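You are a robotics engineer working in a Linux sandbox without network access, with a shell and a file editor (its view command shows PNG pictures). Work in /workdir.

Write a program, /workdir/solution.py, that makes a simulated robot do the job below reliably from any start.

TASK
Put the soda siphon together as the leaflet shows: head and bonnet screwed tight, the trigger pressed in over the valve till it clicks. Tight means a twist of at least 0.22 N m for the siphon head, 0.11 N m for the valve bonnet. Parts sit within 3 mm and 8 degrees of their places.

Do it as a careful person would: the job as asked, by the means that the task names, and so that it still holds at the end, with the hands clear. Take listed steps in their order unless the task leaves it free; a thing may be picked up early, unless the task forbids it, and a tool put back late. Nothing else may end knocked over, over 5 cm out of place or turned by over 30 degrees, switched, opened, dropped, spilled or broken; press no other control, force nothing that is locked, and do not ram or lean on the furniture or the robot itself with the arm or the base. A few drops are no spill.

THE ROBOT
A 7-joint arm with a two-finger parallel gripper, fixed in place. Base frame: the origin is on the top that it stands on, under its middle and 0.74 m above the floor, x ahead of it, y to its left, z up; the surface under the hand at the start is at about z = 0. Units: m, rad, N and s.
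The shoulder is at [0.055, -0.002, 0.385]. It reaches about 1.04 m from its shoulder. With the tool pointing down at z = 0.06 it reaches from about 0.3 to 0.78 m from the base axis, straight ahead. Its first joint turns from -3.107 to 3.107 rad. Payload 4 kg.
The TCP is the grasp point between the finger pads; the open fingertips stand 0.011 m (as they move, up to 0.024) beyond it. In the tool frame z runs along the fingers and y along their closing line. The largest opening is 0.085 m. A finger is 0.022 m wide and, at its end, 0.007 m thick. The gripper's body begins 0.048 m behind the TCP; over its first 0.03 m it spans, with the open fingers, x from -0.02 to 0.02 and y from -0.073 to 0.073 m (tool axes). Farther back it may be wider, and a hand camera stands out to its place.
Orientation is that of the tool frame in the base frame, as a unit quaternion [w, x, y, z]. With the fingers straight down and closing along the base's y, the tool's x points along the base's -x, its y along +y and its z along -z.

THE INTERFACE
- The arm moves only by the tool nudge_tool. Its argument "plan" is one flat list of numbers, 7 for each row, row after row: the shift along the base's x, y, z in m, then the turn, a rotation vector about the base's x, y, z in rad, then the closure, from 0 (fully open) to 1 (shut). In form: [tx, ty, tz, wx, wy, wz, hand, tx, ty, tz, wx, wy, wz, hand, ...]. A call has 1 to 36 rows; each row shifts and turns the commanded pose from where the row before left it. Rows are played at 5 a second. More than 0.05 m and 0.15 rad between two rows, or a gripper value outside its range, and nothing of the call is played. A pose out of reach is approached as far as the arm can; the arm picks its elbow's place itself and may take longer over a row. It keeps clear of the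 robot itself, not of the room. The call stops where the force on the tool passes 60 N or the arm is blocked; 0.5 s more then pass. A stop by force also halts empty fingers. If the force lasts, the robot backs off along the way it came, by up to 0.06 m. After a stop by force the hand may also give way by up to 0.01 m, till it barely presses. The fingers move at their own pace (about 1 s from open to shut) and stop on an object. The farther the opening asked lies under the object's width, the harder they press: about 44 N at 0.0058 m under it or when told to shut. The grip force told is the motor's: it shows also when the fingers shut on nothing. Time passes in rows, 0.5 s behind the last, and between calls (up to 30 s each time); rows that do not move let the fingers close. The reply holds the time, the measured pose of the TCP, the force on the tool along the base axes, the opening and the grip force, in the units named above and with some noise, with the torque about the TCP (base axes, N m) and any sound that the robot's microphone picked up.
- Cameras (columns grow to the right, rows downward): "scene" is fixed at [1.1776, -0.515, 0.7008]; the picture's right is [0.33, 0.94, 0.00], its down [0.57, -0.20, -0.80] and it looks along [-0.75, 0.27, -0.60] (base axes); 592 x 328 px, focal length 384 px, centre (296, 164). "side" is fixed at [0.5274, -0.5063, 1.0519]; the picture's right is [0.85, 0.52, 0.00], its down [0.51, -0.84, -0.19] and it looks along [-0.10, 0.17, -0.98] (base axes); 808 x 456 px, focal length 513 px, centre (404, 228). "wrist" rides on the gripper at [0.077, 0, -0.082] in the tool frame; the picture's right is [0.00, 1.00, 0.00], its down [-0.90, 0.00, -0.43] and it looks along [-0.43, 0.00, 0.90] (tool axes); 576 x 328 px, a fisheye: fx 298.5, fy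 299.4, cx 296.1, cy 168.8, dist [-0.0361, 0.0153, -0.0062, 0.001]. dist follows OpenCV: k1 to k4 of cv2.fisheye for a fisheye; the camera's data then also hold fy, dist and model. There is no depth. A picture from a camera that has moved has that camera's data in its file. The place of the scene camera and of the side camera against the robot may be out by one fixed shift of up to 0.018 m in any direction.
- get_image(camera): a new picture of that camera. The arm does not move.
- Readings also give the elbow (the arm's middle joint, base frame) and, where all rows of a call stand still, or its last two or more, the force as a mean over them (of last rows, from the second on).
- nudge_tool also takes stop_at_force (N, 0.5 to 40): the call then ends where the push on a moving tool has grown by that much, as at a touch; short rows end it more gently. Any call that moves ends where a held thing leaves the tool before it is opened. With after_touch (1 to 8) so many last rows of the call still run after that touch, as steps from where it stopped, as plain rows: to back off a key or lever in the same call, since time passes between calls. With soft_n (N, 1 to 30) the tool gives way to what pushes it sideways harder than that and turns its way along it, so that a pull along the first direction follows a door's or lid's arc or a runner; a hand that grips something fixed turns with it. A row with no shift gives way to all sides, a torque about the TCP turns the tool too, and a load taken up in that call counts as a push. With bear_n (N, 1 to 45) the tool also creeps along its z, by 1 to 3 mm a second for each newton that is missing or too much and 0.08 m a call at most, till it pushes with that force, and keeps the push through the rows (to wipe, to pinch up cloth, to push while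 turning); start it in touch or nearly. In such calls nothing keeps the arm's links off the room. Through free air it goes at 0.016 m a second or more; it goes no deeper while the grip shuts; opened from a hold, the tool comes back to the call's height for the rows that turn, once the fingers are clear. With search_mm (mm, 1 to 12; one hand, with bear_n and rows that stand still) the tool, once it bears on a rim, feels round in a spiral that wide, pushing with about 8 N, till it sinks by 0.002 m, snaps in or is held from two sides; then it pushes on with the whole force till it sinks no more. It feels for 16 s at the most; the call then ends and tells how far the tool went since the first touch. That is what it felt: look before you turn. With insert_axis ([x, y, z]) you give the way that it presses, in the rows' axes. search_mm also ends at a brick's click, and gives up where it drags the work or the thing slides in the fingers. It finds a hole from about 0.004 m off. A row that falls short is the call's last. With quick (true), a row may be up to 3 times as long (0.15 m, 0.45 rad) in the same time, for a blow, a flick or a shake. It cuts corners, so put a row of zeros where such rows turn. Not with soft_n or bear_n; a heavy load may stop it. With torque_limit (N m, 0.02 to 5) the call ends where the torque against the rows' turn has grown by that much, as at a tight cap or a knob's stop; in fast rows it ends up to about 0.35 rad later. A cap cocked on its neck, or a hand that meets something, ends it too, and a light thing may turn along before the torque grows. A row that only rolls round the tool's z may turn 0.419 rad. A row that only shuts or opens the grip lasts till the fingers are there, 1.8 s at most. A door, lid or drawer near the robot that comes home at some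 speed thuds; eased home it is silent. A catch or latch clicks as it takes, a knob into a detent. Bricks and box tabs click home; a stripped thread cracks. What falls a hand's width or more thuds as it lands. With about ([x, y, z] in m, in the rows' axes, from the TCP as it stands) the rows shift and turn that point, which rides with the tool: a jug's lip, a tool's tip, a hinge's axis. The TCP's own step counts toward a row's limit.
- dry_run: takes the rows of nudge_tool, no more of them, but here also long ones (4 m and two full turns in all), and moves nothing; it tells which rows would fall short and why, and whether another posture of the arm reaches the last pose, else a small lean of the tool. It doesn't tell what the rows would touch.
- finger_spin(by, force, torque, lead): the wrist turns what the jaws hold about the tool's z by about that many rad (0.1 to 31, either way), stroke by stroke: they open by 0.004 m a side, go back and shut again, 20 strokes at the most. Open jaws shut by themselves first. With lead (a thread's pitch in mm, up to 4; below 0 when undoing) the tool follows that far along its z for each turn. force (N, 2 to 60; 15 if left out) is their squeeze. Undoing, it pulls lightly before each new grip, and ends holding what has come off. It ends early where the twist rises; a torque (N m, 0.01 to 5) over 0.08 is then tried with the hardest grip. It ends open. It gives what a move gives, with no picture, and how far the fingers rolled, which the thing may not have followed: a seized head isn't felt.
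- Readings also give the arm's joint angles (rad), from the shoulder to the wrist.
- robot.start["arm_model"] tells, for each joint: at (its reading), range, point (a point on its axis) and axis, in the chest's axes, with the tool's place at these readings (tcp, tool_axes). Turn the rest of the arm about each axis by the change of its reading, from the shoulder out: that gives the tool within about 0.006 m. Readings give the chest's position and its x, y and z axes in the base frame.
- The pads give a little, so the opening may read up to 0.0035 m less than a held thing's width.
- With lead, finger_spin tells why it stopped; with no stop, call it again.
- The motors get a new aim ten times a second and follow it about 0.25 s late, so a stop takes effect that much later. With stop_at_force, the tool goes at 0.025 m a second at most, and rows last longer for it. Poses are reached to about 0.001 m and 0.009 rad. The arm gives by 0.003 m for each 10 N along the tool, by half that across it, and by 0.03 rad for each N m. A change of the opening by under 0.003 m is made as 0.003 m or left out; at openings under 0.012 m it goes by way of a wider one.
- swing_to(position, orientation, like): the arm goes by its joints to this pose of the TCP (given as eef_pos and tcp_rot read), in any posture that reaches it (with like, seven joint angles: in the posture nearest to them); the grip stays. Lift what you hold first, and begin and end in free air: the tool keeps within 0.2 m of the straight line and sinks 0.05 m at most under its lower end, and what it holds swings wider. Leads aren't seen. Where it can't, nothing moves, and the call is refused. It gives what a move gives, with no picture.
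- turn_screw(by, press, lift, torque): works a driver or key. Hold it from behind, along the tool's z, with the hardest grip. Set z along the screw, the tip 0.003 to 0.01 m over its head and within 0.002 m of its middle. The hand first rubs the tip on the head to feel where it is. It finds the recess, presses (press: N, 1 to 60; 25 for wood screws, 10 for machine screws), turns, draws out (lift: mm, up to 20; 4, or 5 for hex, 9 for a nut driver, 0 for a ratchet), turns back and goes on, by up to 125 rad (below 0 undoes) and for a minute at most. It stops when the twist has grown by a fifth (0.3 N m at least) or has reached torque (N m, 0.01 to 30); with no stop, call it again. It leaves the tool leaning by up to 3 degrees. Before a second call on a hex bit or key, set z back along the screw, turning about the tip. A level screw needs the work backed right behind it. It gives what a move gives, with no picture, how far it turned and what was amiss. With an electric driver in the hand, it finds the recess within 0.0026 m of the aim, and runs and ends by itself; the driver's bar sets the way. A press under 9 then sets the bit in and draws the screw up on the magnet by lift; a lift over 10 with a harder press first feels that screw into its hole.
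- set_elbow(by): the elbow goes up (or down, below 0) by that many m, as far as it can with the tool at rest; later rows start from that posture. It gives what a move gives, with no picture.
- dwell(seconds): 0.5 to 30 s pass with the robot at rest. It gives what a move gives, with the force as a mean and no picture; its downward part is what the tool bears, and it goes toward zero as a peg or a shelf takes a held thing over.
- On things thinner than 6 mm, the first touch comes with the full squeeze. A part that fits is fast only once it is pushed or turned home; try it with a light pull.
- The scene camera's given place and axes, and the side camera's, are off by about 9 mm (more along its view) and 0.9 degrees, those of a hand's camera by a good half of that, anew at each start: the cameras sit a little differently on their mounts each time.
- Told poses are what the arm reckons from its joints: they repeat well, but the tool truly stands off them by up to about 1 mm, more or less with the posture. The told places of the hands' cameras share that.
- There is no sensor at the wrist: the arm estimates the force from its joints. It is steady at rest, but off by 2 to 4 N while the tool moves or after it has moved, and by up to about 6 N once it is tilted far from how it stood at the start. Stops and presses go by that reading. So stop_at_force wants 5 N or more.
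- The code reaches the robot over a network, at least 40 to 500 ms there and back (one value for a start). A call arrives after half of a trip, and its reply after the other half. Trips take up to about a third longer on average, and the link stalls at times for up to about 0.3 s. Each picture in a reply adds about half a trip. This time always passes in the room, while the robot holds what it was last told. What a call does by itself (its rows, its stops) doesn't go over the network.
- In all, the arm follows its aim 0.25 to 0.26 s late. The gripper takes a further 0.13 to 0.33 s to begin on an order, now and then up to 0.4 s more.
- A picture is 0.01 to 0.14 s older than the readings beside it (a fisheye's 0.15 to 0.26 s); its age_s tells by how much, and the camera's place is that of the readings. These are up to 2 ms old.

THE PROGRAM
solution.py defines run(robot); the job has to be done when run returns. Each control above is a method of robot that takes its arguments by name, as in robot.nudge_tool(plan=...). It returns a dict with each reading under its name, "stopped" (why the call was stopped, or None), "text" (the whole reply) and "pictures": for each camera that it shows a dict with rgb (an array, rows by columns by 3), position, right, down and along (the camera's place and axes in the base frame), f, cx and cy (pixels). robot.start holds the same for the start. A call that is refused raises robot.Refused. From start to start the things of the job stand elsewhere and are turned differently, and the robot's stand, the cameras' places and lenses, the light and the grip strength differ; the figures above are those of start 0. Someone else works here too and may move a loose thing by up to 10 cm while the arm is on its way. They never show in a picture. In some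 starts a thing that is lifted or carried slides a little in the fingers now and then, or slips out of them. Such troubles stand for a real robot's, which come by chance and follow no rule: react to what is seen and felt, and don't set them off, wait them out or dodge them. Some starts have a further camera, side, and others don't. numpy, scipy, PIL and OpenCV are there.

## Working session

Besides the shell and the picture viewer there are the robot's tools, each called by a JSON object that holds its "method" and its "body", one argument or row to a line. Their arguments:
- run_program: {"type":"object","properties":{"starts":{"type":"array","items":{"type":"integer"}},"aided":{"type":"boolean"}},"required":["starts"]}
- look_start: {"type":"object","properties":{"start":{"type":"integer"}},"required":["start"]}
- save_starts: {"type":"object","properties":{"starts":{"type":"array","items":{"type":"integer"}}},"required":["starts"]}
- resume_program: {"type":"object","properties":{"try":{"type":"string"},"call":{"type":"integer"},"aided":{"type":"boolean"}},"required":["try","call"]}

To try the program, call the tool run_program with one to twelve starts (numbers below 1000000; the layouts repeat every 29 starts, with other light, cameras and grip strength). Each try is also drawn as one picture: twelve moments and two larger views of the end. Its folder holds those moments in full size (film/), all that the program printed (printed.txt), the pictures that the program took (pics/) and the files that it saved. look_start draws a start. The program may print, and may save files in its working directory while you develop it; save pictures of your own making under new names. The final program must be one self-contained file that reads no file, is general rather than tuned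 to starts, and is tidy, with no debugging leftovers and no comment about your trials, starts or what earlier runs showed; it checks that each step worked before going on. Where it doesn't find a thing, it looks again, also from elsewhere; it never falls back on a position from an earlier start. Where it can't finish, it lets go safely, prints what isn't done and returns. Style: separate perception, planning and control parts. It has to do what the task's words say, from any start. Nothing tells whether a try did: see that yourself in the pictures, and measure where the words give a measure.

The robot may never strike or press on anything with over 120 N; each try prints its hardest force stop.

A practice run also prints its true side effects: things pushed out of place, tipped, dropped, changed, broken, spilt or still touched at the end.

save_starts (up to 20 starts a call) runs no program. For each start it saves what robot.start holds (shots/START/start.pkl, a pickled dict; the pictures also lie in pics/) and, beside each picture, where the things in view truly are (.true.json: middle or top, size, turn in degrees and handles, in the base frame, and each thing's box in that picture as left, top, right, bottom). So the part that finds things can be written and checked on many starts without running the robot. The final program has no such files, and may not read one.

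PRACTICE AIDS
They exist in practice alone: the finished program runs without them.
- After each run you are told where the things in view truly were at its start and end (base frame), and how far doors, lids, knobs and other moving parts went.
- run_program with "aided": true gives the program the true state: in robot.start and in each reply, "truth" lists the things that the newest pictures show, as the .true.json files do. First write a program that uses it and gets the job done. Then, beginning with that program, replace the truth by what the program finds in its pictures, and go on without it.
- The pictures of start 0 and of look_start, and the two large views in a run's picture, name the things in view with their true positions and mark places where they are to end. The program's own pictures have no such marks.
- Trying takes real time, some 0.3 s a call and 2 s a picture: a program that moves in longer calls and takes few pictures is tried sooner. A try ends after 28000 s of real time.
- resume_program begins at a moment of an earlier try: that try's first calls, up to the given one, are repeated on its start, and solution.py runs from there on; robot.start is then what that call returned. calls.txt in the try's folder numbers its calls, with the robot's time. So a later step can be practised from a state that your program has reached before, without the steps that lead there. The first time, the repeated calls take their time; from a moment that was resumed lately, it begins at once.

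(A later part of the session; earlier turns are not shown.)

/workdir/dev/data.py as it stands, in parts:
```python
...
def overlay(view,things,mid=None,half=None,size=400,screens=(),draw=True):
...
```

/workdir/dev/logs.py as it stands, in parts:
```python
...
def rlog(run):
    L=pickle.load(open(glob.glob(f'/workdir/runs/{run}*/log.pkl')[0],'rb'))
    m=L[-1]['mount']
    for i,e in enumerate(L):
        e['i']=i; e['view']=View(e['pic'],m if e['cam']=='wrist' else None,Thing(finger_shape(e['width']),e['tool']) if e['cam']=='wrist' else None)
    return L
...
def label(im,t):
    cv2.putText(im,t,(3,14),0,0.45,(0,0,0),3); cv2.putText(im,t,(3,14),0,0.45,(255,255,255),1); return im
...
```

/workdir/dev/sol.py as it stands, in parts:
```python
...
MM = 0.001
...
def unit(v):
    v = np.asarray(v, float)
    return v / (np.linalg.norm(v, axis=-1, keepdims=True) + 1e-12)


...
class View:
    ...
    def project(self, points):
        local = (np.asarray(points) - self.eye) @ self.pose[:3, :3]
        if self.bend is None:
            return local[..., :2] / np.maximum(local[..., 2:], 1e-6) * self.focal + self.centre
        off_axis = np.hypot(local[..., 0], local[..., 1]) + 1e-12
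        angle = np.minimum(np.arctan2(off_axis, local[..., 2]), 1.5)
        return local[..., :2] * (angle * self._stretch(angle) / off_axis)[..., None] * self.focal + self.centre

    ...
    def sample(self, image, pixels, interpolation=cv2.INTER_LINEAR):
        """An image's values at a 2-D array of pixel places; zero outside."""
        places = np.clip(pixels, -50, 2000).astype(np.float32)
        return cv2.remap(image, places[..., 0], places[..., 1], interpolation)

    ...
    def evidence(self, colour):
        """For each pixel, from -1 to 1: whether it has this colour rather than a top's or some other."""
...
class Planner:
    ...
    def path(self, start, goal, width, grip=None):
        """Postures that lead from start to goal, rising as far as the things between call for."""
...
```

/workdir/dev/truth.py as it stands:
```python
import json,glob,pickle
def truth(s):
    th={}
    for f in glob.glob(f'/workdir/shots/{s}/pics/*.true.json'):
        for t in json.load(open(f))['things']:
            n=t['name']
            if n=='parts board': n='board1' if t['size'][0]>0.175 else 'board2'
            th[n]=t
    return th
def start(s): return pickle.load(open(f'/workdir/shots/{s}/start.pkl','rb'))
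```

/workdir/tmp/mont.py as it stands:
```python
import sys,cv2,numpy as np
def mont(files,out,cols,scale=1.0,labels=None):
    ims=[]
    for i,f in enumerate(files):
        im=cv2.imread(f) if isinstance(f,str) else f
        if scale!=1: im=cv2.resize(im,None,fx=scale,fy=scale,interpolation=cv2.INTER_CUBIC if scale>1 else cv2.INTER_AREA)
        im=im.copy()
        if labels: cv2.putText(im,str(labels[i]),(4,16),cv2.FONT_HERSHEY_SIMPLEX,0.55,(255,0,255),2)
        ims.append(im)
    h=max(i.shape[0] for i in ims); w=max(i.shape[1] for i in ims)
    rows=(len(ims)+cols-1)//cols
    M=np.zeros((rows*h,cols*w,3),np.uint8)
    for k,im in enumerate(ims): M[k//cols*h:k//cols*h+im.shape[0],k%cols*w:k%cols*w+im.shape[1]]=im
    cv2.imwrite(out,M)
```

```bash
cd /workdir && cat src/d1_planning.py src/d2_handling.py
```

```text
# ----------------------------------------------------------------------------------------------
# Planning
# ----------------------------------------------------------------------------------------------

class Kinematics:
    """The arm's joints: forward from the robot's own model, inverse from a plain 7-joint arm."""

    SHOULDER = np.array([0.06, 0.0, 0.385])
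    UPPER_ARM, FOREARM, HAND = 0.4208, 0.3143, 0.3095
    SWIVELS = (0.0, 0.35, -0.35, 0.7, -0.7)
    SPARE = np.array([0.15, 0.15, 0.15, 0.07, 0.15, 0.12, 0.15])

    def __init__(self, start):
        model = start["arm_model"]
        chest = pose(np.transpose(start["chest axes"]), start["chest position"])
        self.zero, self.limits = np.array(model["at"]), np.array(model["range"])
        self.points = apply(chest, model["point"])
        self.axes = unit(np.array(model["axis"]) @ chest[:3, :3].T)
        self.tool = chest @ pose(np.transpose(model["tool_axes"]), model["tcp"])

    def forward(self, q):
        """The tool's pose, and a point on each joint's axis and that axis."""
        T, points, axes = np.eye(4), np.empty((7, 3)), np.empty((7, 3))
        for i, (point, axis) in enumerate(zip(self.points, self.axes)):
            points[i], axes[i] = apply(T, point), T[:3, :3] @ axis
            joint = turn(axis, q[i] - self.zero[i])
            joint[:3, 3] = point - joint[:3, :3] @ point
            T = T @ joint
        return T @ self.tool, points, axes

    def solve(self, T, q):
        """The joints near q that bring the tool to a pose, or as near to it as they can."""
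        low, high = self.limits[:, 0] + self.SPARE / 2, self.limits[:, 1] - self.SPARE / 2
        low[3] = 0.3
        for _ in range(25):
            now, points, axes = self.forward(q)
            error = np.r_[T[:3, 3] - now[:3, 3], 0.3 * rotvec_between(now, T)]
            if np.abs(error).max() < 0.5 * MM:
                break
            J = np.vstack([np.cross(axes, now[:3, 3] - points).T, 0.3 * axes.T])
            step = J.T @ np.linalg.solve(J @ J.T + 4e-4 * np.eye(6), error)
            q = np.clip(q + step * min(1, 0.3 / np.abs(step).max()), low, high)
        return q

    def wrist(self, T):
        """Where each of these tool poses needs the wrist, seen from the shoulder."""
        return T[..., :3, 3] - self.HAND * T[..., :3, 2] - self.SHOULDER

    def in_reach(self, T):
        wrist = self.wrist(T)
        span = np.linalg.norm(wrist, axis=-1)
        return (span > 0.266) & (span < 0.722) & (np.hypot(wrist[..., 0], wrist[..., 1]) > 0.13)

    def postures(self, T):
        """Elbow-up joint angles for a tool pose, by the elbow's swivel and the wrist's flip."""
        if not self.in_reach(T):
            return {}
        wrist = self.wrist(T)
        span = np.linalg.norm(wrist)
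        line = wrist / span
        up = unit(Z - line[2] * line)
        along = (self.UPPER_ARM ** 2 - self.FOREARM ** 2 + span ** 2) / (2 * span)
        found = {}
        for swivel in self.SWIVELS:
            elbow = along * line + sqrt(self.UPPER_ARM ** 2 - along ** 2) * apply(turn(line, swivel), up)
            q1, q2 = atan2(elbow[1], elbow[0]), acos(elbow[2] / self.UPPER_ARM)
            upper = turn(Z, q1) @ turn(Y, q2)
            forearm = (wrist - elbow) @ upper[:3, :3]
            q3, q4 = -atan2(forearm[1], forearm[0]), acos(np.clip(forearm[2] / self.FOREARM, -1, 1))
            W = (upper @ turn(Z, -q3) @ turn(Y, q4)).T @ T @ turn(Z, pi)
            q5, q6, q7 = -atan2(W[1, 2], W[0, 2]), acos(np.clip(W[2, 2], -1, 1)), -atan2(W[2, 1], -W[2, 0])
            for flip, hand in enumerate([(q5, q6, q7), (wrap(q5 + pi), -q6, wrap(q7 + pi))]):
                q = np.array([q1, q2, q3, q4, *hand])
                if abs(q3) < 1.6 and np.all(np.minimum(q - self.limits[:, 0], self.limits[:, 1] - q) > self.SPARE):
                    found[swivel, flip] = q
        return found

    @staticmethod
    def strain(q):
        """How awkward a posture is: elbow swung out, forearm rolled, arm straight or folded, wrist straight."""
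        return 0.5 * abs(q[2]) + 0.25 * abs(q[4]) + 2 * max(0, 0.6 - q[3], q[3] - 2.3) + 3 * max(0, 0.35 - abs(q[5]))


def box_gap(points, middles, halves, enough):
    """The least gap, up to enough, between some points and some boxes; negative where a point is inside."""
    x, y, z = points.T
    for (mx, my, mz), (hx, hy, hz) in zip(middles, halves):
        dx, dy, dz = np.abs(x - mx) - hx, np.abs(y - my) - hy, np.abs(z - mz) - hz
        widest = np.maximum(np.maximum(dx, dy), dz)
        least = widest.min()
        if 0 < least < enough:
            near = widest < enough
            least = sqrt((np.maximum([dx[near], dy[near], dz[near]], 0) ** 2).sum(axis=0).min())
        enough = min(enough, least)
    return enough


class World:
    """What is known to stand where."""

    def __init__(self):
        self.things = {"stand": Thing(STAND, np.eye(4), 8 * MM)}
        self.wall = None
        self.unknown_below = 0.3

    def box_clearance(self, T, middles, halves, skip=(), enough=0.06):
        """The least gap between some boxes, given in the frame T, and the things and the wall."""
        back, least = inverse(T), enough
        extent = np.linalg.norm(np.abs(middles) + halves, axis=1).max() + enough
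        for name, thing in self.things.items():
            if name in skip or np.linalg.norm(thing.middle - T[:3, 3]) > thing.shape.radius + extent:
                continue
            local = back @ thing.pose
            rough = np.linalg.norm(np.maximum(np.abs(apply(local, thing.shape.middle) - middles) - halves, 0), axis=1)
            near = rough - thing.shape.radius - thing.slack < least
            if near.any():
                points = apply(local, thing.shape.points)
                least = box_gap(points, middles[near], halves[near], least + thing.slack) - thing.slack
        if self.wall is not None:
            normal, offset = self.wall
            least = min(least, offset - (apply(T, middles) @ normal + halves @ np.abs(normal @ T[:3, :3])).max())
        return least

    def hand_clearance(self, T, narrow, wide=None, skip=()):
        """The least gap round the hand at a tool pose. Only the fingertips may graze the table."""
        middles, halves = hand_boxes(narrow, wide or narrow)
        heights = apply(T, middles)[:, 2] - halves @ np.abs(T[2, :3]) - self.unknown_below
        heights[-len(HAND_BODY):] -= 6 * MM
        return min(heights.min(), self.box_clearance(T, middles, halves, skip))

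    def part_clearance(self, part, T):
        """The least gap round a part at a pose."""
        shape = part.shape
        return min(shape.lowest(T), self.box_clearance(T, shape.middle[None], shape.half[None], (part.name,)))

    def arm_clearance(self, joints):
        """The least gap round the forearm, from the points on the joints' axes."""
        elbow, wrist = joints[3], joints[5]
        forearm = pose(axes_along(wrist - elbow), (elbow + wrist) / 2)
        half = np.array([[0.05, 0.05, np.linalg.norm(wrist - elbow) / 2 + 0.05]])
        return min(wrist[2] - 0.07, self.box_clearance(forearm, np.zeros((1, 3)), half, skip=("stand",)))

    def blocks_view(self, eye, target, skip=()):
        return any(thing.hides(target[None], eye)[0] for name, thing in self.things.items() if name not in skip)


class Planner:
    """Finds postures, ways through free air and places to look from."""

    MARGIN, CRUISE = 15 * MM, 0.12
    JOINT_WEIGHTS = np.array([1, 1, 0.7, 0.7, 0.5, 0.5, 0.25])

    def __init__(self, kinematics, world):
        self.kinematics, self.world = kinematics, world
        self.random = np.random.default_rng(0)

    def effort(self, q, other):
        return float(np.abs(q - other) @ self.JOINT_WEIGHTS)

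    def posture(self, poses, near):
        """Cost and joints of the best posture for the first pose from which the others are reached."""
        choices = [self.kinematics.postures(T) for T in poses]
        ranked = []
        for key, q in choices[0].items():
            if all(key in other and np.abs(other[key] - q).max() < 1.0 for other in choices[1:]):
                strain = max(self.kinematics.strain(choice[key]) for choice in choices)
                ranked.append((strain + 0.2 * self.effort(q, near), key))
        for cost, key in sorted(ranked):
            if all(self.world.arm_clearance(self.kinematics.forward(choice[key])[1]) > self.MARGIN
                   for choice in (choices[0], choices[-1])):
                return cost, choices[0][key]
        return None

    def clearance(self, q, width, grip):
        T, joints, _ = self.kinematics.forward(q)
        gaps = [self.world.hand_clearance(T, width), self.world.arm_clearance(joints)]
        return min(gaps + ([self.world.part_clearance(grip.part, T @ inverse(grip.tool))] if grip else []))

    def is_free(self, a, b, width, grip, ends):
        """Whether the straight way between two postures keeps its margin; less will do near the ends."""
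        reach = np.abs(b - a) @ [0.8, 0.8, 0.5, 0.6, 0.35, 0.35, 0.12] + 1e-9
        t = 0.0
        while t <= 1:
            q = a + t * (b - a)
            gap = self.clearance(q, width, grip)
            if gap < min([self.MARGIN] + [room - 2 * MM + 0.03 * self.effort(q, end) for end, room in ends]):
                return False
            t += max(gap, 10 * MM) / reach
        return True

    def path(self, start, goal, width, grip=None):
        """Postures that lead from start to goal, rising as far as the things between call for."""
        ends = [(q, self.clearance(q, width, grip)) for q in (start, goal)]

        def free(way):
            return all(self.is_free(a, b, width, grip, ends) for a, b in zip(way, way[1:]))

        def raised(q, height):
            T = self.kinematics.forward(q)[0]
            return self.kinematics.solve(shift(Z * (height - T[2, 3])) @ T, q) if height > T[2, 3] + 0.01 else q

        for height in np.arange(self.CRUISE, 0.6, 0.05):
            way = [start, raised(start, height), raised(goal, height), goal]
            if free(way):
                return way
        for _ in range(150):
            one, other = (raised(q, self.random.uniform(self.CRUISE, 0.45)) for q in (start, goal))
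            via = (one + other) / 2 + self.random.normal(0, 0.35, 7) - [0, 0.3, 0, 0, 0, 0, 0]
            way = [start, one, np.clip(via, *(self.kinematics.limits + [0.2, -0.2]).T), other, goal]
            if free(way):
                return way
        return None

    def swings(self, a, b):
        """The way from one posture to another, cut into steps whose tool paths are nearly straight."""
        if np.abs(b - a).max() < 0.005:
            return []
        line = np.array([self.kinematics.forward(a + t * (b - a))[0][:3, 3] for t in np.linspace(0, 1, 7)])
        straight = (segment_distance(line, line[0], line[-1]).max() < 0.05
                    and line[:, 2].min() > min(line[0, 2], line[-1, 2]) - 0.02)
        if straight and np.abs(b - a)[:6].max() < 1.2 and abs(b[6] - a[6]) < 2.6:
            return [b]
        return self.swings(a, (a + b) / 2) + self.swings((a + b) / 2, b)

    def viewpoints(self, target, gap, slants, near, width, others=(), skip=()):
        """Tool poses and postures, best first, from which the hand camera sees a point above the fingers.

        Directions unlike the others (unit vectors from the point to earlier viewpoints) are preferred.
        """
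        ranked = []
        for slant, azimuth, roll in itertools.product(slants, circle(12), circle(8)):
            toward_eye = sin(slant) * heading(azimuth) + cos(slant) * Z
            eye = target + gap * toward_eye
            camera = pose(axes_along(-toward_eye, heading(azimuth + pi / 2)), eye) @ turn(Z, roll) @ turn(X, -0.14)
            T = camera @ inverse(HAND_CAMERA)
            if T[2, 2] < -0.55 and self.kinematics.in_reach(T):
                alike = max([toward_eye @ other for other in others], default=0)
                cost = 1 + T[2, 2] + 12 * max(0, alike - 0.72) + 0.5 * abs(slant - slants[0])
                postures = self.kinematics.postures(T).values()
                moves = [self.kinematics.strain(q) + 0.3 * self.effort(q, near) for q in postures]
                if moves:
                    ranked.append((cost + min(moves), len(ranked), T, eye))
        for _, _, T, eye in sorted(ranked):
            if self.world.hand_clearance(T, width) > 2 * self.MARGIN and not self.world.blocks_view(eye, target, skip):
                found = self.posture([T], near)
                if found:
                    yield T, found[1]


BACK_OFF = 50 * MM


@dataclass(eq=False)
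class Grip:
    """A way to hold a part: the tool's pose in the part's frame."""
    part: Part
    hold: Hold
    tool: np.ndarray
    cost: float
    style: tuple            # the same for grips that differ only in the side that the hand comes from

    @cached_property
    def is_free(self):
        """Whether the hand can come and close without touching the rest of the part."""
        points = apply(inverse(self.tool), self.part.shape.points)
        boxes = hand_boxes(self.hold.width + 2 * MM, self.hold.opening)
        return box_gap(np.vstack([points, points + 10 * MM * Z]), *boxes, 1 * MM) > 0.3 * MM


def pinch(hold, lean, back, up):
    """The tool's pose in a hold's frame, and how long a stretch lies between the pads.

    The hand leans from the hold's axis toward its x axis. A corner of the pads lies at the
    hold's low end; back and up draw the hand away from there, across and along the axis.
    """
    acute = min(lean, pi - lean)
    forward, across = np.array([-sin(acute), -cos(acute)]), np.array([cos(acute), -sin(acute)])
    corner = np.array([back - np.interp(acute, np.radians([0, 20, 45, 70, 90]), mm(-11, -7, 0, 3, 6)), hold.low + up])
    tip = corner - PAD_WIDTH / 2 * across
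    line = np.c_[np.zeros(50), np.linspace(hold.low, hold.high, 50)] - tip
    between = (np.abs(line @ across) < PAD_WIDTH / 2) & (line @ forward <= 0) & (line @ forward > -PAD_LENGTH)
    u, v = tip - fingertip(hold.width) * forward
    if lean > pi / 2:
        v = hold.low + hold.high - v
    return shift(u, 0, v) @ turn(Y, pi + lean), between.mean() * (hold.high - hold.low)


def lowest_point(tools, width):
    """The height of the hand's lowest point, for each of some tool poses."""
    middles, halves = hand_boxes(width, width)
    return (tools[..., 2, 3, None] + tools[..., 2, :3] @ middles.T - np.abs(tools[..., 2, :3]) @ halves.T).min(axis=-1)


def centred(tool, hold):
    """A tool pose in a part's frame, once the closing fingers have drawn the hold's axis between them."""
    local = inverse(tool) @ hold.frame @ shift(0, 0, (hold.low + hold.high) / 2)
    squared = turned(local, rotvec_onto(local[:3, 2], local[:3, 2] * [1, 0, 1]))
    squared[1, 3] = 0
    return tool @ local @ inverse(squared)


@cache
def grips_of(part):
    """A part's grips, their tool poses and their costs, which grow as the pads hold less of it."""
    grips, leans = [], np.radians([0, 15, 30, 45, 60, 66, 72, 80, 90, 100, 108, 120, 135, 150, 165, 180])
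    for hold, lean, back, up in itertools.product(part.holds, leans, mm(0, 2, 4, 6, 8), mm(0, 2, 5, 11)):
        tool, stretch = pinch(hold, lean, back, up)
        share = stretch / min(hold.high - hold.low, 18 * MM)
        if share > 0.35 and not (back and abs(cos(lean)) > 0.9):
            cost = hold.cost + 2 * max(0, 1 - share) + 40 * back + 20 * up
            grips += [Grip(part, hold, hold.frame @ turn(Z, side) @ tool @ turn(Z, flip), cost, (lean, back, up, flip))
                      for flip in (0, pi) for side in circle(hold.sides)]
    return grips, np.array([grip.tool for grip in grips]), np.array([grip.cost for grip in grips])


@dataclass
class Transfer:
    """A planned pick and place: the part's poses, and the arm's postures on the way to each."""
    grip: Grip
    source: np.ndarray
    target: np.ndarray
    lift: float
    pick_posture: np.ndarray
    place_posture: np.ndarray
    cost: float


class Handler:
    """Plans how a part gets from where it lies to where it is wanted."""

    def __init__(self, planner):
        self.planner, self.world, self.kinematics = planner, planner.world, planner.kinematics

    def rough_costs(self, tools, rise):
        """What it costs at least to have the hand at each of these poses; infinite where it can't be."""
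        possible = lowest_point(tools, 0) > -3 * MM
        for way in (tools, tools @ shift(0, 0, -BACK_OFF), shift(0, 0, rise) @ tools):
            possible &= self.kinematics.in_reach(way)
        stretch = np.abs(np.linalg.norm(self.kinematics.wrist(tools), axis=-1) - 0.52)
        return np.where(possible, 0.9 * (1 + tools[..., 2, 2]) + 2 * np.maximum(stretch - 0.12, 0), np.inf)

    def dock(self, grip, T, ways, near, placing):
        """Further cost and posture for the hand at a pose that it comes to from one way and leaves by another.

        As they let go, the fingers may brush what stands beside the part.
        """
        hold, skip = grip.hold, (grip.part.name,)
        opening, least = (hold.loose, -1.5 * MM) if placing else (hold.opening, 0.2 * MM)
        gap = self.world.hand_clearance(T, hold.width, opening, skip)
        if gap < least:
            return None
        middles, halves = (boxes[-len(HAND_BODY):] for boxes in hand_boxes(hold.width, opening))
        room = self.world.box_clearance(T, middles, halves, skip)
        if room < 5 * MM:
            return None
        for way, share in itertools.product(ways, (0.4, 1)):
            between = pose(T[:3, :3], T[:3, 3] + share * (way - T)[:3, 3])
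            if self.world.hand_clearance(between, hold.width, opening, skip) < least + (share - 0.4) * 2 * MM:
                return None
        found = self.planner.posture([*ways, T], near)
        return found and (found[0] + 60 * max(0, 20 * MM - room) + 150 * max(0, 1.5 * MM - gap), found[1])

    def lift_for(self, part, source):
        """How far a part goes straight up: out of any socket, and clear of its neighbours."""
        return next((lift for lift in mm(30, 50, 80, 110, 140)
                     if self.world.part_clearance(part, shift(0, 0, lift) @ source) > 12 * MM), 50 * MM)

    def place(self, grip, targets, costs, rise, near):
        """Cost, target and posture for about the best of some targets that a grip can put its part at."""
        tools, found = targets @ grip.tool, []
        costs = costs + self.rough_costs(tools, rise) + 0.3 * np.maximum(0, -tools[:, 2, 0])
        for i in np.argsort(costs)[:np.isfinite(costs).sum()]:
            ways = [shift(0, 0, rise) @ tools[i], tools[i] @ shift(0, 0, -BACK_OFF)]
            docked = self.dock(grip, tools[i], ways, near, placing=True)
            found += [(costs[i] + docked[0], targets[i], docked[1])] if docked else []
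            if len(found) == 4:
                break
        return min(found, key=lambda choice: choice[0], default=None)

    def sideways_costs(self, part, targets, near):
        """For each target, what it costs to bring a part there that was picked up lying with its y axis up."""
        grips = {}
        for grip in sorted(grips_of(part)[0], key=lambda grip: grip.cost):
            pick = part.shape.resting(Y) @ grip.tool
            key = grip.style[0], grip.style[3]
            if key not in grips and pick[2, 2] < -0.9 and lowest_point(pick, grip.hold.width) > 0.5 * MM and grip.is_free:
                grips[key] = grip
        placings = [[(self.place(grip, target[None], grip.cost, 20 * MM, near) or [8])[0] for grip in grips.values()]
                    for target in targets]
        return np.min(placings, axis=1)

    def transfer(self, part, source, targets, costs, rise, near, tries=12):
        """About the cheapest way from a pose to one of some targets, or None. It comes down by the rise."""
        grips, tools, grip_costs = grips_of(part)
        targets, lift = np.array(targets), self.lift_for(part, source)
        sources = np.array([source] + [source @ shift(2 * part.shape.middle) @ turn(X, pi)] * part.reversible)
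        picking = grip_costs + self.rough_costs(sources[:, None] @ tools, lift)
        rough = np.full(picking.shape, np.inf)
        for i in np.flatnonzero(np.isfinite(picking).any(axis=0)):
            if i == 0 or not part.is_round or np.isinf(rough[:, i - 1]).all() or grips[i - 1].style != grips[i].style:
                placing = (costs + self.rough_costs(targets @ tools[i], rise)).min()
            rough[:, i] = picking[:, i] + placing
        rough += self.planner.random.uniform(0, 0.02, rough.shape)
        best, unplaceable = None, set()
        for k, i in zip(*np.unravel_index(np.argsort(rough, axis=None)[:np.isfinite(rough).sum()], rough.shape)):
            grip, tool = grips[i], sources[k] @ tools[i]
            kind = grip.style if part.is_round else grip
            if best and (tries <= 0 or rough[k, i] > best.cost):
                break
            if kind in unplaceable or not grip.is_free:
                continue
            ways = [tool @ shift(0, 0, -BACK_OFF), shift(0, 0, lift) @ tool]
            picked = self.dock(grip, tool, ways, near, placing=False)
            if not picked or (best and rough[k, i] + picked[0] > best.cost):
                tries -= 0.1 * bool(best)
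                continue
            placed = self.place(grip, targets, costs, rise, picked[1])
            if not placed:
                unplaceable.add(kind)
                continue
            tries -= 1
            cost = picking[k, i] + picked[0] + placed[0]
            if best is None or cost < best.cost:
                best = Transfer(grip, sources[k], placed[1], lift, picked[1], placed[2], cost)
        return best

    def stopover(self, part, source, spots, targets, costs, rise, near):
        """A way to lay a part down on a free spot, so that it can be taken from there to one of the targets."""
        rests = sorted(part.rests, key=lambda up: -unit(up) @ source[2, :3])
        anyhow = None
        for spot, up in itertools.product(spots, rests):
            resting, inward = part.shape.resting(up), atan2(-spot[1], -spot[0])
            top = atan2(resting[1, 2], resting[0, 2])
            upright = part.is_round and abs(up[2]) == 1
            for yaw in [0] if upright else np.radians([0, 45, -45, 90, -90, 135, -135, 180]):
                laid = shift(spot) @ turn(Z, inward - top + yaw) @ resting
                onward = self.transfer(part, laid, targets, costs, rise, near, tries=1)
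                if onward or (anyhow is None and up is not rests[0]):
                    alike = [laid @ turn(Z, a) for a in circle(24 if part.is_round else 1)]
                    there = self.transfer(part, source, alike, 0, 40 * MM, near, tries=4)
                    if there and onward:
                        return there
                    anyhow = anyhow or there
        return anyhow
```

```bash
cd /workdir && ls; cat dev/logs.py dev/data.py tmp/s1.py; ls runs 2>/dev/null | tail -3; cat $(ls -d */027* 2>/dev/null | head -1)/printed.txt | cut -c1-210 | head -150
```

```text
build.sh
dev
pics
runs
shots
solution.py
src
start0
tmp
import sys,glob,pickle,json,time,os,copy; sys.path[:0]=['/workdir/tmp','/workdir/dev']
from data import *
ALL={**{n:p.shape for n,p in PARTS.items()},**FIXTURES,'stand':STAND}
def rlog(run):
    L=pickle.load(open(glob.glob(f'/workdir/runs/{run}*/log.pkl')[0],'rb'))
    m=L[-1]['mount']
    for i,e in enumerate(L):
        e['i']=i; e['view']=View(e['pic'],m if e['cam']=='wrist' else None,Thing(finger_shape(e['width']),e['tool']) if e['cam']=='wrist' else None)
    return L
def world_of(e):
    w=World(); w.unknown_below=0; w.things={n:Thing(ALL[n],T,s) for n,(T,s) in e['things'].items()}; return w
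def label(im,t):
    cv2.putText(im,t,(3,14),0,0.45,(0,0,0),3); cv2.putText(im,t,(3,14),0,0.45,(255,255,255),1); return im
def raw(e): return label(e['pic']['rgb'][...,::-1].copy(),'%d c%d %s'%(e['i'],e['call'],e['tag']))
import sys,glob,pickle,json,time,os,copy; sys.path[:0]=['/workdir/tmp','/workdir/dev']
from sol import *; import sol
from mont import mont
import truth as TR
np.set_printoptions(precision=2,suppress=True,linewidth=200)
STARTS=[0,1,2,3,4,5,6,7,8,9,12,14,16,19]
NAMES={'dip tube':'tube','neck seal':'seal','siphon head':'head','valve stem':'stem','valve spring':'spring','valve bonnet':'bonnet','siphon trigger':'trigger','siphon bottle':'bottle','leaflet':'leaflet'}
def load(s,cal=True):
    L=pickle.load(open(glob.glob(f'/workdir/runs/02[56]_start{s}/log.pkl')[0],'rb'))
    M=pickle.load(open('/workdir/dev/mounts.pkl','rb')).get(s) if cal else None
    for e in L:
        e['view']=View(e['pic'],M['mount'] if M and e['cam']=='wrist' else None,Thing(finger_shape(e['width']),e['tool']) if e['cam']=='wrist' else None)
        e['T']={('board1' if t['size'][0]>0.175 else 'board2') if t['name']=='parts board' else NAMES[t['name']]:t for t in e['truth'] or []}
    return L,M
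def alltruth(L):
    T={}
    for e in L[::-1]: T.update(e['T'])
    return T
def tpose(n,t,sh):
    d=radians; Rm=turn(Z,d(t['yaw']))
    if n=='head' and t['tilt']>45: Rm=Rm@turn(Y,d(11))@turn(X,d(99.5))@turn(Z,-.045)
    elif t['tilt']>45: Rm=Rm@turn(X,d(t['tilt']))
    return shift(t['centre'])@Rm@shift(-sh.middle)
def overlay(view,things,mid=None,half=None,size=400,screens=(),draw=True):
    if mid is None: mid=things[0].middle
    if half is None: half=1.15*things[0].shape.radius
    z=mid-view.eye; d=np.linalg.norm(z); A=axes_along(z,view.pose[:3,0]); g=(np.arange(size)+.5)/size*2*half-half
    P=mid+g[None,:,None]*A[:,0]+g[:,None,None]*A[:,1]; im=view.sample(view.rgb,view.project(P),cv2.INTER_CUBIC)[...,::-1].copy()
    for t in things if draw else ():
        p,_=t.shape.outline(apply(inverse(t.pose),view.eye),half/40); p=apply(t.pose,p)
        for o in list(things)+list(screens):
            if o is not t and len(p): p=p[~o.hides(p,view.eye)]
        Q=(p-view.eye)@A; Q=Q[:,:2]/Q[:,2:]*d
        for x,y in (Q+half)/(2*half)*size-.5:
            if abs(x)<5000 and abs(y)<5000: cv2.circle(im,(int(x*8),int(y*8)),6,(255,0,255),-1,cv2.LINE_AA,3)
    return im
def mx(M): return np.r_[M[:3,3]*1000,rotvec_between(np.eye(4),M)*1000]
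SH=dict(tube=TUBE,seal=SEAL,head=HEAD,stem=STEM,spring=SPRING,bonnet=BONNET,trigger=TRIGGER)
FX=dict(bottle=BOTTLE,holder=HOLDER,board1=TUBE_BOARD,board2=PIN_BOARD,leaflet=LEAFLET)
def fixtures(M): return {n:Thing(sh,M[n]@(shift(0,.005,0) if n=='leaflet' else np.eye(4))) for n,sh in FX.items()}
FN={'board1':'tube board','board2':'pin board'}
def perr(n,A,B):
    sh=SH.get(n) or FX[n]; d=np.linalg.norm(apply(A,sh.middle)-apply(B,sh.middle))*1000
    if n in('head','trigger') or n in FX and n!='bottle': a=np.linalg.norm(rotvec_between(A,B))
    else:
        a=acos(np.clip(A[:3,2]@B[:3,2],-1,1))
        if n in('seal','spring'): a=min(a,pi-a)
    return d,np.degrees(a)
import sys; sys.path[:0]=['dev','tmp']
from logs import *
L=rlog(sys.argv[1]); ims=[]
for e in L:
    if e['tag'].startswith('check'):
        n=e['tag'].split(':')[1]; B=e['things']['bottle'][0]
        ims.append(label(overlay(e['view'],[],mid=B[:3,3]+Z*(0.165 if n in('tube','seal') else .195),half=0.04,size=340,draw=False),e['tag']+' %d'%e['i']))
mont(ims[:16],'tmp/m1.png',4)
026_start8
026_start9
027_start8
[26 61s] note stem q0.97 n12 err[-0.5 -0.1 -0.3] tilt 0/0
[26 61s] survey mount [-4.3  3.6 -2.7] err[-0.  -0.2  3.5] tilt 0/0 missing [] cpu 13
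[34 97s] note tube q1.32 n2 err[-0.2 -0.1 -0.3] tilt 0/0
[34 97s] transfer tube a0 back0 up0 tilt0 g0.0 c0.8
[38 104s] confirm q1.27 err[-0.1 -0.  -0.3] tilt 0/0
[42 113s] pick w12.5 f32
[46 119s] held moved [-0.  -0.2  0.2] rot [ 0.  -0.1 -0. ] e0.77 err[ 0.4 -0.4 -0.5] tilt 0/0
[46 119s] drift bottle [-0. -0.  0.]
[48 128s] insert z38.7
[54 139s] inspect tube q1.13 off [0.4 1.5 0.1] err[ 0.8  0.7 -0.2] tilt 1/0
[59 155s] note seal q1.30 n2 err[-0.4  0.2 -0.7] tilt 0/0
[59 155s] transfer seal a0 back0 up0 tilt0 g0.0 c0.9
[63 162s] confirm q1.35 err[-0.   0.2 -0.7] tilt 0/0
[67 169s] pick w26.1 f11
[71 175s] held moved [ 0.1 -0.3  0.4] rot [-0.1 -0.2 -0. ] e0.80 err[-0.1  0.1 -0.3] tilt 0/1
[71 175s] drift bottle [0.2 0.2 0. ]
[73 178s]     insert nudge {'stop_at_force': 6} [ 500.6 -240.1  194.2] F [1.8, 1.0, -0.4] tz 0.07 w26.1 ['stopped in row 9: the force on the tool changed by as much as was asked']
[74 182s]     insert nudge {'bear_n': 8, 'search_mm': 3} [ 501.2 -240.3  181.6] F [-0.4, 0.4, 0.1] tz 0.1 w26.1 ['the tool went since the first touch: [0.0003, -0.0001, -0.0126]', 'stopped in row 10: it sank an
[74 182s] insert z157.8
[79 188s] drift bottle [ 0.1 -0.1  0. ]
[86 203s] inspect seal q1.06 off [ 0.8 -0.1 -0.2] err[-0.2 -0.3 -0.9] tilt 1/0
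[94 220s] note head q1.30 n2 err[-0.3  0.1  0.6] tilt 99/100 yaw -24/-25
[94 220s] transfer head a72 back0 up0 tilt28 g0.0 c1.7
[99 231s] confirm q1.12 err[-0.2 -0.2  0.6] tilt 99/100 yaw -24/-25
[103 239s]     pick nudge {} [ 446.  -396.8   65.9] F [1.0, 0.1, -2.0] tz 0.08 w34.7 ['stopped in row 4: the held thing left the tool']
[103 239s] SETBACK in pick it slipped out of the fingers
The head: it slipped out of the fingers.
[109 253s] note head q1.23 n2 err[0.  0.1 0.6] tilt 99/100 yaw -14/-14
[117 270s] note head q1.16 n2 err[-0.2 -0.4  0.6] tilt 99/100 yaw -14/-14
[117 270s] transfer head a72 back0 up0 tilt28 g0.0 c1.6
[122 277s] confirm q1.09 err[-0.  -0.3  0.6] tilt 99/100 yaw -14/-14
[126 285s] pick w40.6 f27
[127 286s]     insert swing {} [ 458.4 -390.8  190.3] F [0.8, -1.0, 1.1] tz 0.07 w33.1 ['stopped: the held thing left the tool']
[127 286s] SETBACK in insert it slipped out of the fingers
The head: it slipped out of the fingers.
[131 296s] note head q1.35 n2 err[-0.5 -0.4  0.6] tilt 99/100 yaw -39/-39
[138 308s] note head q1.27 n2 err[-0.3 -0.3  0.6] tilt 99/100 yaw -38/-39
[138 308s] note trigger q1.43 n2 err[-1.1 -1.2 -0.5] tilt 90/90 yaw 58/58
[138 308s] transfer head a72 back0 up0 tilt31 g0.0 c2.0
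[143 321s] confirm q1.22 err[-0.   0.5  0.6] tilt 99/100 yaw -38/-39
[147 330s] pick w42.1 f37
[152 339s] held moved [ 0.  -0.1  0.6] rot [-0.4  0.5  0.3] e0.51 err[-0.5 -1.4  1. ] tilt 1/1 yaw -21/-21
[152 339s] drift bottle [-0.5  0.6  0. ]
[154 344s]     insert nudge {'stop_at_force': 6} [ 493.9 -254.7  168.9] F [0.2, -0.8, 0.3] tz -0.06 w42.1 ['stopped in row 11: the force on the tool changed by as much as was asked']
[154 344s] insert z149.6
[161 359s] inspect head q1.15 off [-0.8  0.5 -0.1] err[ 0.1 -0.2 -0.4] tilt 1/0 yaw -22/-21
[161 359s] head_yaw 150
[176 400s]     screw_head nudge {'bear_n': 6, 'torque_limit': 0.45} [ 500.4 -240.   206. ] F [0.7, -1.0, 5.2] tz -0.01 w31.6 []
[183 418s]     screw_head nudge {'bear_n': 6, 'torque_limit': 0.45} [ 499.4 -241.   203.5] F [-2.2, -0.6, 4.6] tz -0.01 w30.8 []
[190 437s]     screw_head nudge {'bear_n': 6, 'torque_limit': 0.45} [ 501.2 -239.6  202.2] F [0.1, 2.6, 6.2] tz -0.05 w30.8 []
[197 454s]     screw_head nudge {'bear_n': 6, 'torque_limit': 0.45} [ 500.  -240.7  200. ] F [-2.1, 0.6, 6.5] tz -0.01 w30.8 []
[204 472s]     screw_head nudge {'bear_n': 6, 'torque_limit': 0.45} [ 500.8 -240.4  198.3] F [-0.1, 2.4, 6.3] tz -0.25 w30.8 []
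[211 490s]     screw_head nudge {'bear_n': 6, 'torque_limit': 0.45} [ 500.4 -240.3  196.7] F [-0.4, 0.4, 6.7] tz 0.03 w30.8 []
[218 505s]     screw_head nudge {'bear_n': 6, 'torque_limit': 0.45} [ 500.6 -240.9  195.8] F [-0.3, 1.3, -0.8] tz -0.08 w32.0 ['stopped in row 16: the torque grew by the amount asked']
[219 506s]     screw_head nudge {'torque_limit': 0.4} [ 500.  -241.1  196. ] F [0.4, 0.4, -0.4] tz -0.14 w32.0 ['stopped in row 3: the torque grew by the amount asked']
[227 521s] inspect head q0.44 off [-0.4  0.1 -1.5] err[ 16.1 -15.4  -1.6] tilt 0/0 yaw -55/145
[233 535s] note stem q1.23 n2 err[-0.1 -0.2 -0.3] tilt 0/0
[233 535s] transfer stem a0 back0 up0 tilt0 g0.0 c0.3
[236 541s] confirm q1.20 err[ 0.  -0.4 -0.3] tilt 0/0
[240 549s] pick w6.6 f38
[243 554s] held moved [ 0.1  0.1 -0.2] rot [ 0.3  0.1 -0. ] e0.62 err[ 0.6 -0.3 -0.2] tilt 0/0
[243 554s] drift head [-0.4 -0.4 -0. ]
[245 560s] insert z176.9
[251 572s] inspect stem q0.14 off [-0.8 -0.8 -0.5] err[ 0.1 -0.6 -0.7] tilt 1/0
[258 583s] note spring q1.49 n2 err[-0.5 -0.7 -0.3] tilt 0/0
[258 583s] transfer spring a15 back0 up0 tilt15 g0.4 c0.9
[263 590s] confirm q1.40 err[-0.2 -0.6 -0.3] tilt 0/0
[267 597s] pick w12.5 f17
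[270 603s] held moved [ 0.1 -0.1  0.4] rot [ 0.1 -0.6  0. ] e0.70 err[-0.2  0.1 -0.7] tilt 0/0
[270 603s] drift head [ 0.7 -0.4 -0. ]
[272 609s] insert z188.9
[278 625s] inspect spring q-0.30 off [0.6 0.5 0.2] err[ 0.1 -0.2 -0.1] tilt 3/0
[286 644s] note bonnet q1.49 n2 err[ 0.   0.1 -0.1] tilt 0/0
[286 644s] transfer bonnet a0 back0 up0 tilt0 g0.0 c0.2
[291 650s] confirm q1.56 err[-0.5  0.2 -0.1] tilt 0/0
[295 658s] pick w31.6 f23
[299 664s] held moved [ 0.3  0.1 -0. ] rot [-0.1  0.1 -0. ] e0.66 err[-0.2 -0.3  0.4] tilt 0/0
[299 664s] drift head [ 0.3 -0.8 -0. ]
[301 670s]     insert nudge {'stop_at_force': 6} [ 499.8 -240.3  222.9] F [0.6, 0.2, 1.0] tz 0.02 w31.2 ['stopped in row 20: the force on the tool changed by as much as was asked']
[301 670s] insert z195.4
[309 691s]     screw_bonnet nudge {'bear_n': 6, 'torque_limit': 0.45} [ 500.1 -240.8  223.3] F [-1.7, 2.8, 4.9] tz 0.08 w31.6 []
[310 737s]     screw_bonnet finge {'by': 8, 'force': 15, 'torque': 0.18, 'lead': 1} [ 499.8 -240.5  221.4] F [0.3, 1.5, -1.0] tz 0.06 w47.6 ['fingers rolled: 7.994']
[311 781s]     screw_bonnet finge {'by': 8, 'force': 15, 'torque': 0.18, 'lead': 1} [ 499.9 -240.8  220.4] F [-0.1, 0.9, -0.9] tz -0.12 w47.2 ['fingers rolled: 7.348', 'stopped: the twist at the wrist rose to t
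[312 794s]     screw_bonnet finge {'by': 8, 'force': 15, 'torque': 0.18, 'lead': 1} [ 500.1 -240.7  220.5] F [-0.4, 1.2, 0.4] tz -0.19 w47.2 ['fingers rolled: 0.017', 'stopped: the twist at the wrist rose to th
[317 805s] inspect bonnet q1.53 off [ 0.6 -0.4 -0.4] err[ 0.1 -0.5 -0.5] tilt 0/0
[324 819s] note trigger q1.41 n2 err[-1.5 -0.9 -0.5] tilt 90/90 yaw 58/58
[324 819s] transfer trigger NONE
[324 819s] stopover a72 c3.5 cpu 25
[330 857s] confirm q1.15 err[-1.2 -1.1 -0.5] tilt 90/90 yaw 58/58
[334 865s] pick w9.0 f39
[336 871s]     bring:trigger swing {} [ 387.  -410.9  123.1] F [0.4, 0.6, 0.0] tz -0.33 w0.0 ['stopped: the held thing left the tool']
[336 871s] SETBACK in bring it slipped out of the fingers
The trigger: it slipped out of the fingers.
[340 881s] note trigger q1.19 n2 err[406.5 219.4 -15.5] tilt 90/126 yaw -48/-3
[348 898s] note trigger q-0.76 n2 -
[348 898s] note trigger q-0.27 n1 -
[354 913s] note trigger q1.50 n2 err[ -0.6   0.  -11. ] tilt 124/126 yaw -3/-3
[362 930s] note trigger q0.50 n2 -
[362 930s] note trigger q0.91 n1 err[ 3.1 -5.5  0.9] tilt 32/126 yaw 152/-3
[370 957s] note trigger q1.43 n2 err[-1.8 -0.3 -0.5] tilt 126/126 yaw -3/-3
[370 957s] transfer trigger NONE
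[370 957s] stopover a150 c1.7 cpu 29
[376 997s] confirm q1.16 err[-1.9 -0.5 -0.5] tilt 126/126 yaw -3/-3
[380 1005s] pick w8.2 f39
[384 1015s] held moved [ 1. -0. -1.] rot [ 0.1  0.1 -0. ] e0.71 err[1.3 0.8 0.4] tilt 180/180 yaw -131/-131
[396 1038s] note trigger q1.38 n2 err[ 1.   0.6 -0.6] tilt 180/180 yaw -131/-131
[396 1038s] transfer trigger NONE
[396 1038s] stopover a180 c0.9 cpu 30
[400 1073s] confirm q1.52 err[ 1.2  0.7 -0.6] tilt 180/180 yaw -131/-131
[404 1080s] pick w8.2 f38
[408 1087s] held moved [ 0.7 -0.2 -0.3] rot [ 0.4 -0.8  0.1] e0.67 err[ 1.6 -1.  -0.1] tilt 150/150 yaw -176/-176
[417 1106s] note trigger q1.49 n2 err[ 1.5 -0.1 -1.1] tilt 150/148 yaw -176/-176
[417 1106s] transfer trigger NONE
[417 1106s] stopover a30 c6.8 cpu 8
[423 1130s] confirm q1.15 err[ 2.8  0.4 -1.1] tilt 150/148 yaw -177/-176
[427 1138s] pick w9.0 f38
[434 1156s] held moved [-0.6  0.1 -1.5] rot [0.1 0.1 0.2] e0.74 err[ 1.6  0.3 -0.6] tilt 90/90 yaw -176/-176
[438 1166s] SETBACK in bring no way was found to take it
The trigger: no way was found to take it.
[447 1181s] note trigger q1.43 n2 err[ 1.2  0.  -0.5] tilt 90/90 yaw -176/-176
[447 1181s] transfer trigger a90 back6 up0 tilt0 g0.2 c2.5
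[452 1190s] confirm q1.40 err[ 1.2  0.4 -0.5] tilt 90/90 yaw -176/-176
[456 1197s] pick w8.2 f39
[463 1213s] held moved [ 0.6 -0.2  0. ] rot [-0.  -0.1  0.1] e0.75 err[-0.3  1.2  0.2] tilt 0/0 yaw -54/-54
[463 1213s] drift head [ 0.5 -0.2 -0. ]
[465 1217s] insert z185.8
[466 1222s]     click_trigger nudge {'bear_n': 10, 'search_mm': 3} [ 464.  -227.3  198.4] F [2.2, -0.3, 1.1] tz 0.14 w8.2 ['the tool went since the first touch: [0.0029, 0.0019, -0.0106]', 'stopped in row 10: i
[467 1226s]     click_trigger nudge {'bear_n': 25} [ 464.3 -226.8  196.4] F [-4.0, 1.1, 23.8] tz 0.08 w8.6 []
[468 1230s]     click_trigger nudge {'bear_n': 40} [ 464.3 -227.2  195.8] F [-7.3, 0.6, 39.5] tz 0.16 w8.6 []
[468 1230s] SETBACK in click_trigger it doesn't click
The trigger: it doesn't click.
[468 1230s] note trigger q-1.00 n0 -
[468 1230s] note trigger q-1.00 n0 -
[468 1230s] note trigger q-1.00 n0 -
[468 1230s] note trigger q-1.00 n0 -
[468 1230s] note trigger q-1.00 n0 -
[473 1270s] note trigger q0.77 n1 err[-117.4 -198.1 -229.1] tilt 32/64 yaw -132/14
[483 1292s] note trigger q0.77 n2 err[-46.1 -72.2 -62.1] tilt 32/102 yaw 60/-23
[483 1292s] note trigger q0.55 n1 err[ 83.7  57.6 -58. ] tilt 173/102 yaw 76/-23
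[490 1308s] note trigger q0.28 n2 -
[496 1331s] note trigger q1.07 n2 err[ 586.5  141.  -237.1] tilt 32/99 yaw 25/-30
[498 1337s]     locate:trigger swing {} [ 379.6 -315.3  288.9] F [0.6, 0.7, 0.2] tz -0.1 w0.0 ['heard: thud', 'stopped: the held thing left the tool']
[505 1350s] note trigger q0.42 n2 -
[505 1350s] note trigger q-1.00 n1 -
[512 1366s] note trigger q0.70 n2 err[-210.3  348.6   15.9] tilt 32/90 yaw 175/31
[521 1389s] note trigger q1.03 n2 err[-157.8  181.7   30.9] tilt 150/90 yaw 104/31
[521 1389s] note trigger q0.60 n1 err[-287.4  416.4   -0.7] tilt 98/90 yaw 81/31
[528 1406s] note trigger q0.88 n2 err[304.6  88.7  15.9] tilt 32/90 yaw -159/31
[535 1421s] note trigger q-0.08 n2 -
[535 1421s] note trigger q1.35 n1 err[239.5 252.1  -0.5] tilt 90/90 yaw -101/31
```

View /workdir/start0/pics/000_scene.png

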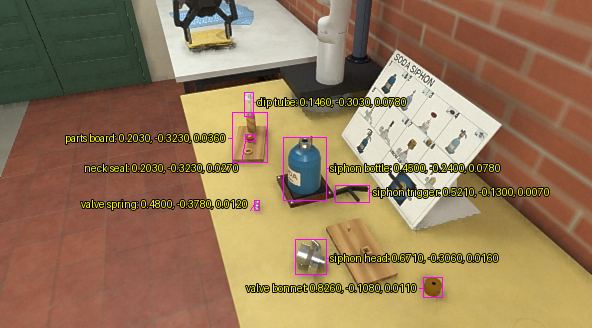

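```bash
cd /workdir && ls runs/027_start8 runs/027_start8/film | head -40; cat tmp/p1.py; cat tmp/p3.py; cat dev/truth.py; cat tmp/par2.sh; ls shots | head -40 | tr '\n' ' '
```

```text
runs/027_start8:
calls.txt
film
film.png
log.pkl
pics
printed.txt
solution.py

runs/027_start8/film:
00_0s.png
01_55s.png
02_109s.png
03_189s.png
04_270s.png
05_422s.png
06_584s.png
07_897s.png
08_1070s.png
09_1332s.png
10_1563s.png
11_1835s.png
import sys; sys.path[:0]=['dev','tmp']
from data import *
BJ=json.load(open('dev/bottles.json'))
for p in PARTS.values():
    t0=time.time(); g=grips_of(p); 
def setup(s):
    st=TR.start(s); w=World(); w.unknown_below=0; kin=Kinematics(st); pl=Planner(kin,w); h=Handler(pl); T=TR.truth(s)
    bx,by,byaw=BJ[str(s)]; B=shift(bx,by,0)@turn(Z,radians(byaw))
    w.things['bottle']=Thing(BOTTLE,B); w.things['holder']=Thing(HOLDER,B); w.things['leaflet']=Thing(LEAFLET,B@shift(0,0.28,0),0.004); w.wall=(B[:3,1],B[:3,1]@B[:3,3]+0.45)
    for n,t in T.items():
        n=NAMES.get(n,n)
        if n in SH: P=tpose(n,t,SH[n]); w.things[n]=Thing(SH[n],shift(0,0,max(0,-SH[n].lowest(P)))@P)
        elif n!='bottle': P=tpose(n,t,FX[n]); P[2,3]=0; w.things[FN.get(n,n)]=Thing(FX[n],P)
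    return st,w,pl,h,B
if __name__=='__main__':
  for s in map(int,sys.argv[1].split(',')):
    st,w,pl,h,B=setup(s); q=pl.posture([shift(B[0,3],B[1,3],.3)@turn(X,pi)],np.array(st['joint angles']))[1]; out=[]
    for n,p in PARTS.items():
        t0=time.time(); S=B@shift(-.0318*(n=='trigger'),0,p.release); targets=[S@turn(Z,a) for a in (circle(24) if p.is_round else [0.3*(n=='head')])]; rise=p.entry-p.release+.012
        if n in w.things:
            src=w.things[n].pose; tr=h.transfer(p,src,targets,0,rise,q); tag=''
            if not tr:
                tr=h.stopover(p,src,[apply(B,[x,-.13,0]) for x in (-.13,.13)],targets,0,rise,q); tag='*'
            out.append(f"{n[:4]}{tag} "+(f"a{np.degrees(tr.grip.style[0]):.0f} t{np.degrees(pi-tilt_of(tr.source@tr.grip.tool)):.0f} g{tr.grip.cost:.1f} c{tr.cost:.1f}" if tr else 'NONE')+f' {time.time()-t0:.0f}s')
        w.things[n]=Thing(p.shape,B@shift(-.0318*(n=='trigger'),0,p.seat),0)
    print(s,' | '.join(out),flush=True)
import sys; sys.path[:0]=['dev','tmp']
from p1 import *
for s in map(int,sys.argv[1].split(',')):
    st,w,pl,h,B=setup(s); q=pl.posture([shift(B[0,3],B[1,3],.3)@turn(X,pi)],np.array(st['joint angles']))[1]
    p=PARTS['trigger']; grips,tools,costs=grips_of(p)
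    G=[g for g in grips if g.hold is p.holds[0] and g.tool[1,2]<0 and g.style[2]<=.002 and (round(np.degrees(g.style[0])),round(g.style[1]*1000)) in ((66,6),(72,4),(80,4),(90,2)) and g.is_free]
    row=''; t0=time.time(); rad=atan2(B[1,3],B[0,3]-.06)
    for a in circle(24):
        H=shift(B[:3,3])@turn(Z,rad+a+pi/2)   # hand points along heading(rad+a)
        for n,pp in PARTS.items():
            if n!='trigger': w.things[n]=Thing(pp.shape,H@shift(0,0,pp.seat),0)
        c=[(r[0]+g.cost) for g in G for r in [h.place(g,np.array([H@shift(-.0318,0,p.release)]),0,.017,q)] if r]
        row+='%d'%min(9,min(c)*2-2) if c else '.'
    print('%2d'%s,row[12:]+'|'+row[:12],'r %.2f'%hypot(B[0,3]-.06,B[1,3]),'leaf %.0f'%np.degrees(wrap(yaw_of(B)+pi/2-rad)),len(G),round(time.time()-t0,1))
import json,glob,pickle
def truth(s):
    th={}
    for f in glob.glob(f'/workdir/shots/{s}/pics/*.true.json'):
        for t in json.load(open(f))['things']:
            n=t['name']
            if n=='parts board': n='board1' if t['size'][0]>0.175 else 'board2'
            th[n]=t
    return th
def start(s): return pickle.load(open(f'/workdir/shots/{s}/start.pkl','rb'))
#!/bin/bash
export OMP_NUM_THREADS=1; cd /workdir; s=$1; shift; (python $s $(seq -s, 0 14) "$@" > tmp/a.txt 2>&1 & python $s $(seq -s, 15 28) "$@" > tmp/b.txt 2>&1; wait); cat tmp/a.txt tmp/b.txt
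0 1 10 11 12 13 14 15 16 17 18 19 2 20 21 22 23 24 25 26 27 28 3 4 5 6 7 8 9 
```

```bash
cd /workdir && export OMP_NUM_THREADS=1 && cat > tmp/s2.py <<'E'
import sys; sys.path[:0]=['dev','tmp']
from logs import *
L=rlog(sys.argv[1]); ims=[]
for e in L:
    if e['tag'] in('check:head','check:stem','check:spring'):
        v=e['view']; H=e['things']['head'][0]; zs=np.arange(196,226,2)*MM
        side=unit(np.cross(Z,v.eye-H[:3,3]))
        P=np.array([[np.r_[H[:2,3],z]+side*d*MM for d in(-1.5,0,1.5)] for z in zs])
        print(e['tag'][6:].ljust(7),(v.sample(v.evidence('brass'),v.project(P)).mean(1)*10).round().astype(int))
        ims.append(label(overlay(v,[],mid=np.r_[H[:2,3],.207],half=0.022,size=260,draw=False),e['tag']+' %d'%e['i']))
mont(ims[2:],'tmp/m1.png',6)
E
python tmp/s2.py 027
```

```text
head    [-6 -8 -9 -9 -9 -9 -9 -9 -7 -8 -8 -4 -7 -3 -7]
head    [-6 -6 -6 -6 -7 -6 -6 -6 -5 -5 -4 -3 -5  3  0]
head    [ -9  -9  -9  -9  -9  -8  -5  -7  -9 -10  -9  -7  -7  -7  -7]
head    [-9 -9 -9 -9 -8 -9 -9 -7 -7 -8 -6 -7 -7 -7 -7]
stem    [ 7  8  8  8  8  8  9  9  9 10 10 10 10 10 10]
stem    [ 7  7  7  7  8  8  9  9  9 10  9  8 10 10 10]
spring  [-6 -6 -8  7  9  9  9 10 10 10 10 10 10 10 10]
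spring  [-2 -4 -1  7  9  9 10 10 10 10 10 10 10 10 10]
```

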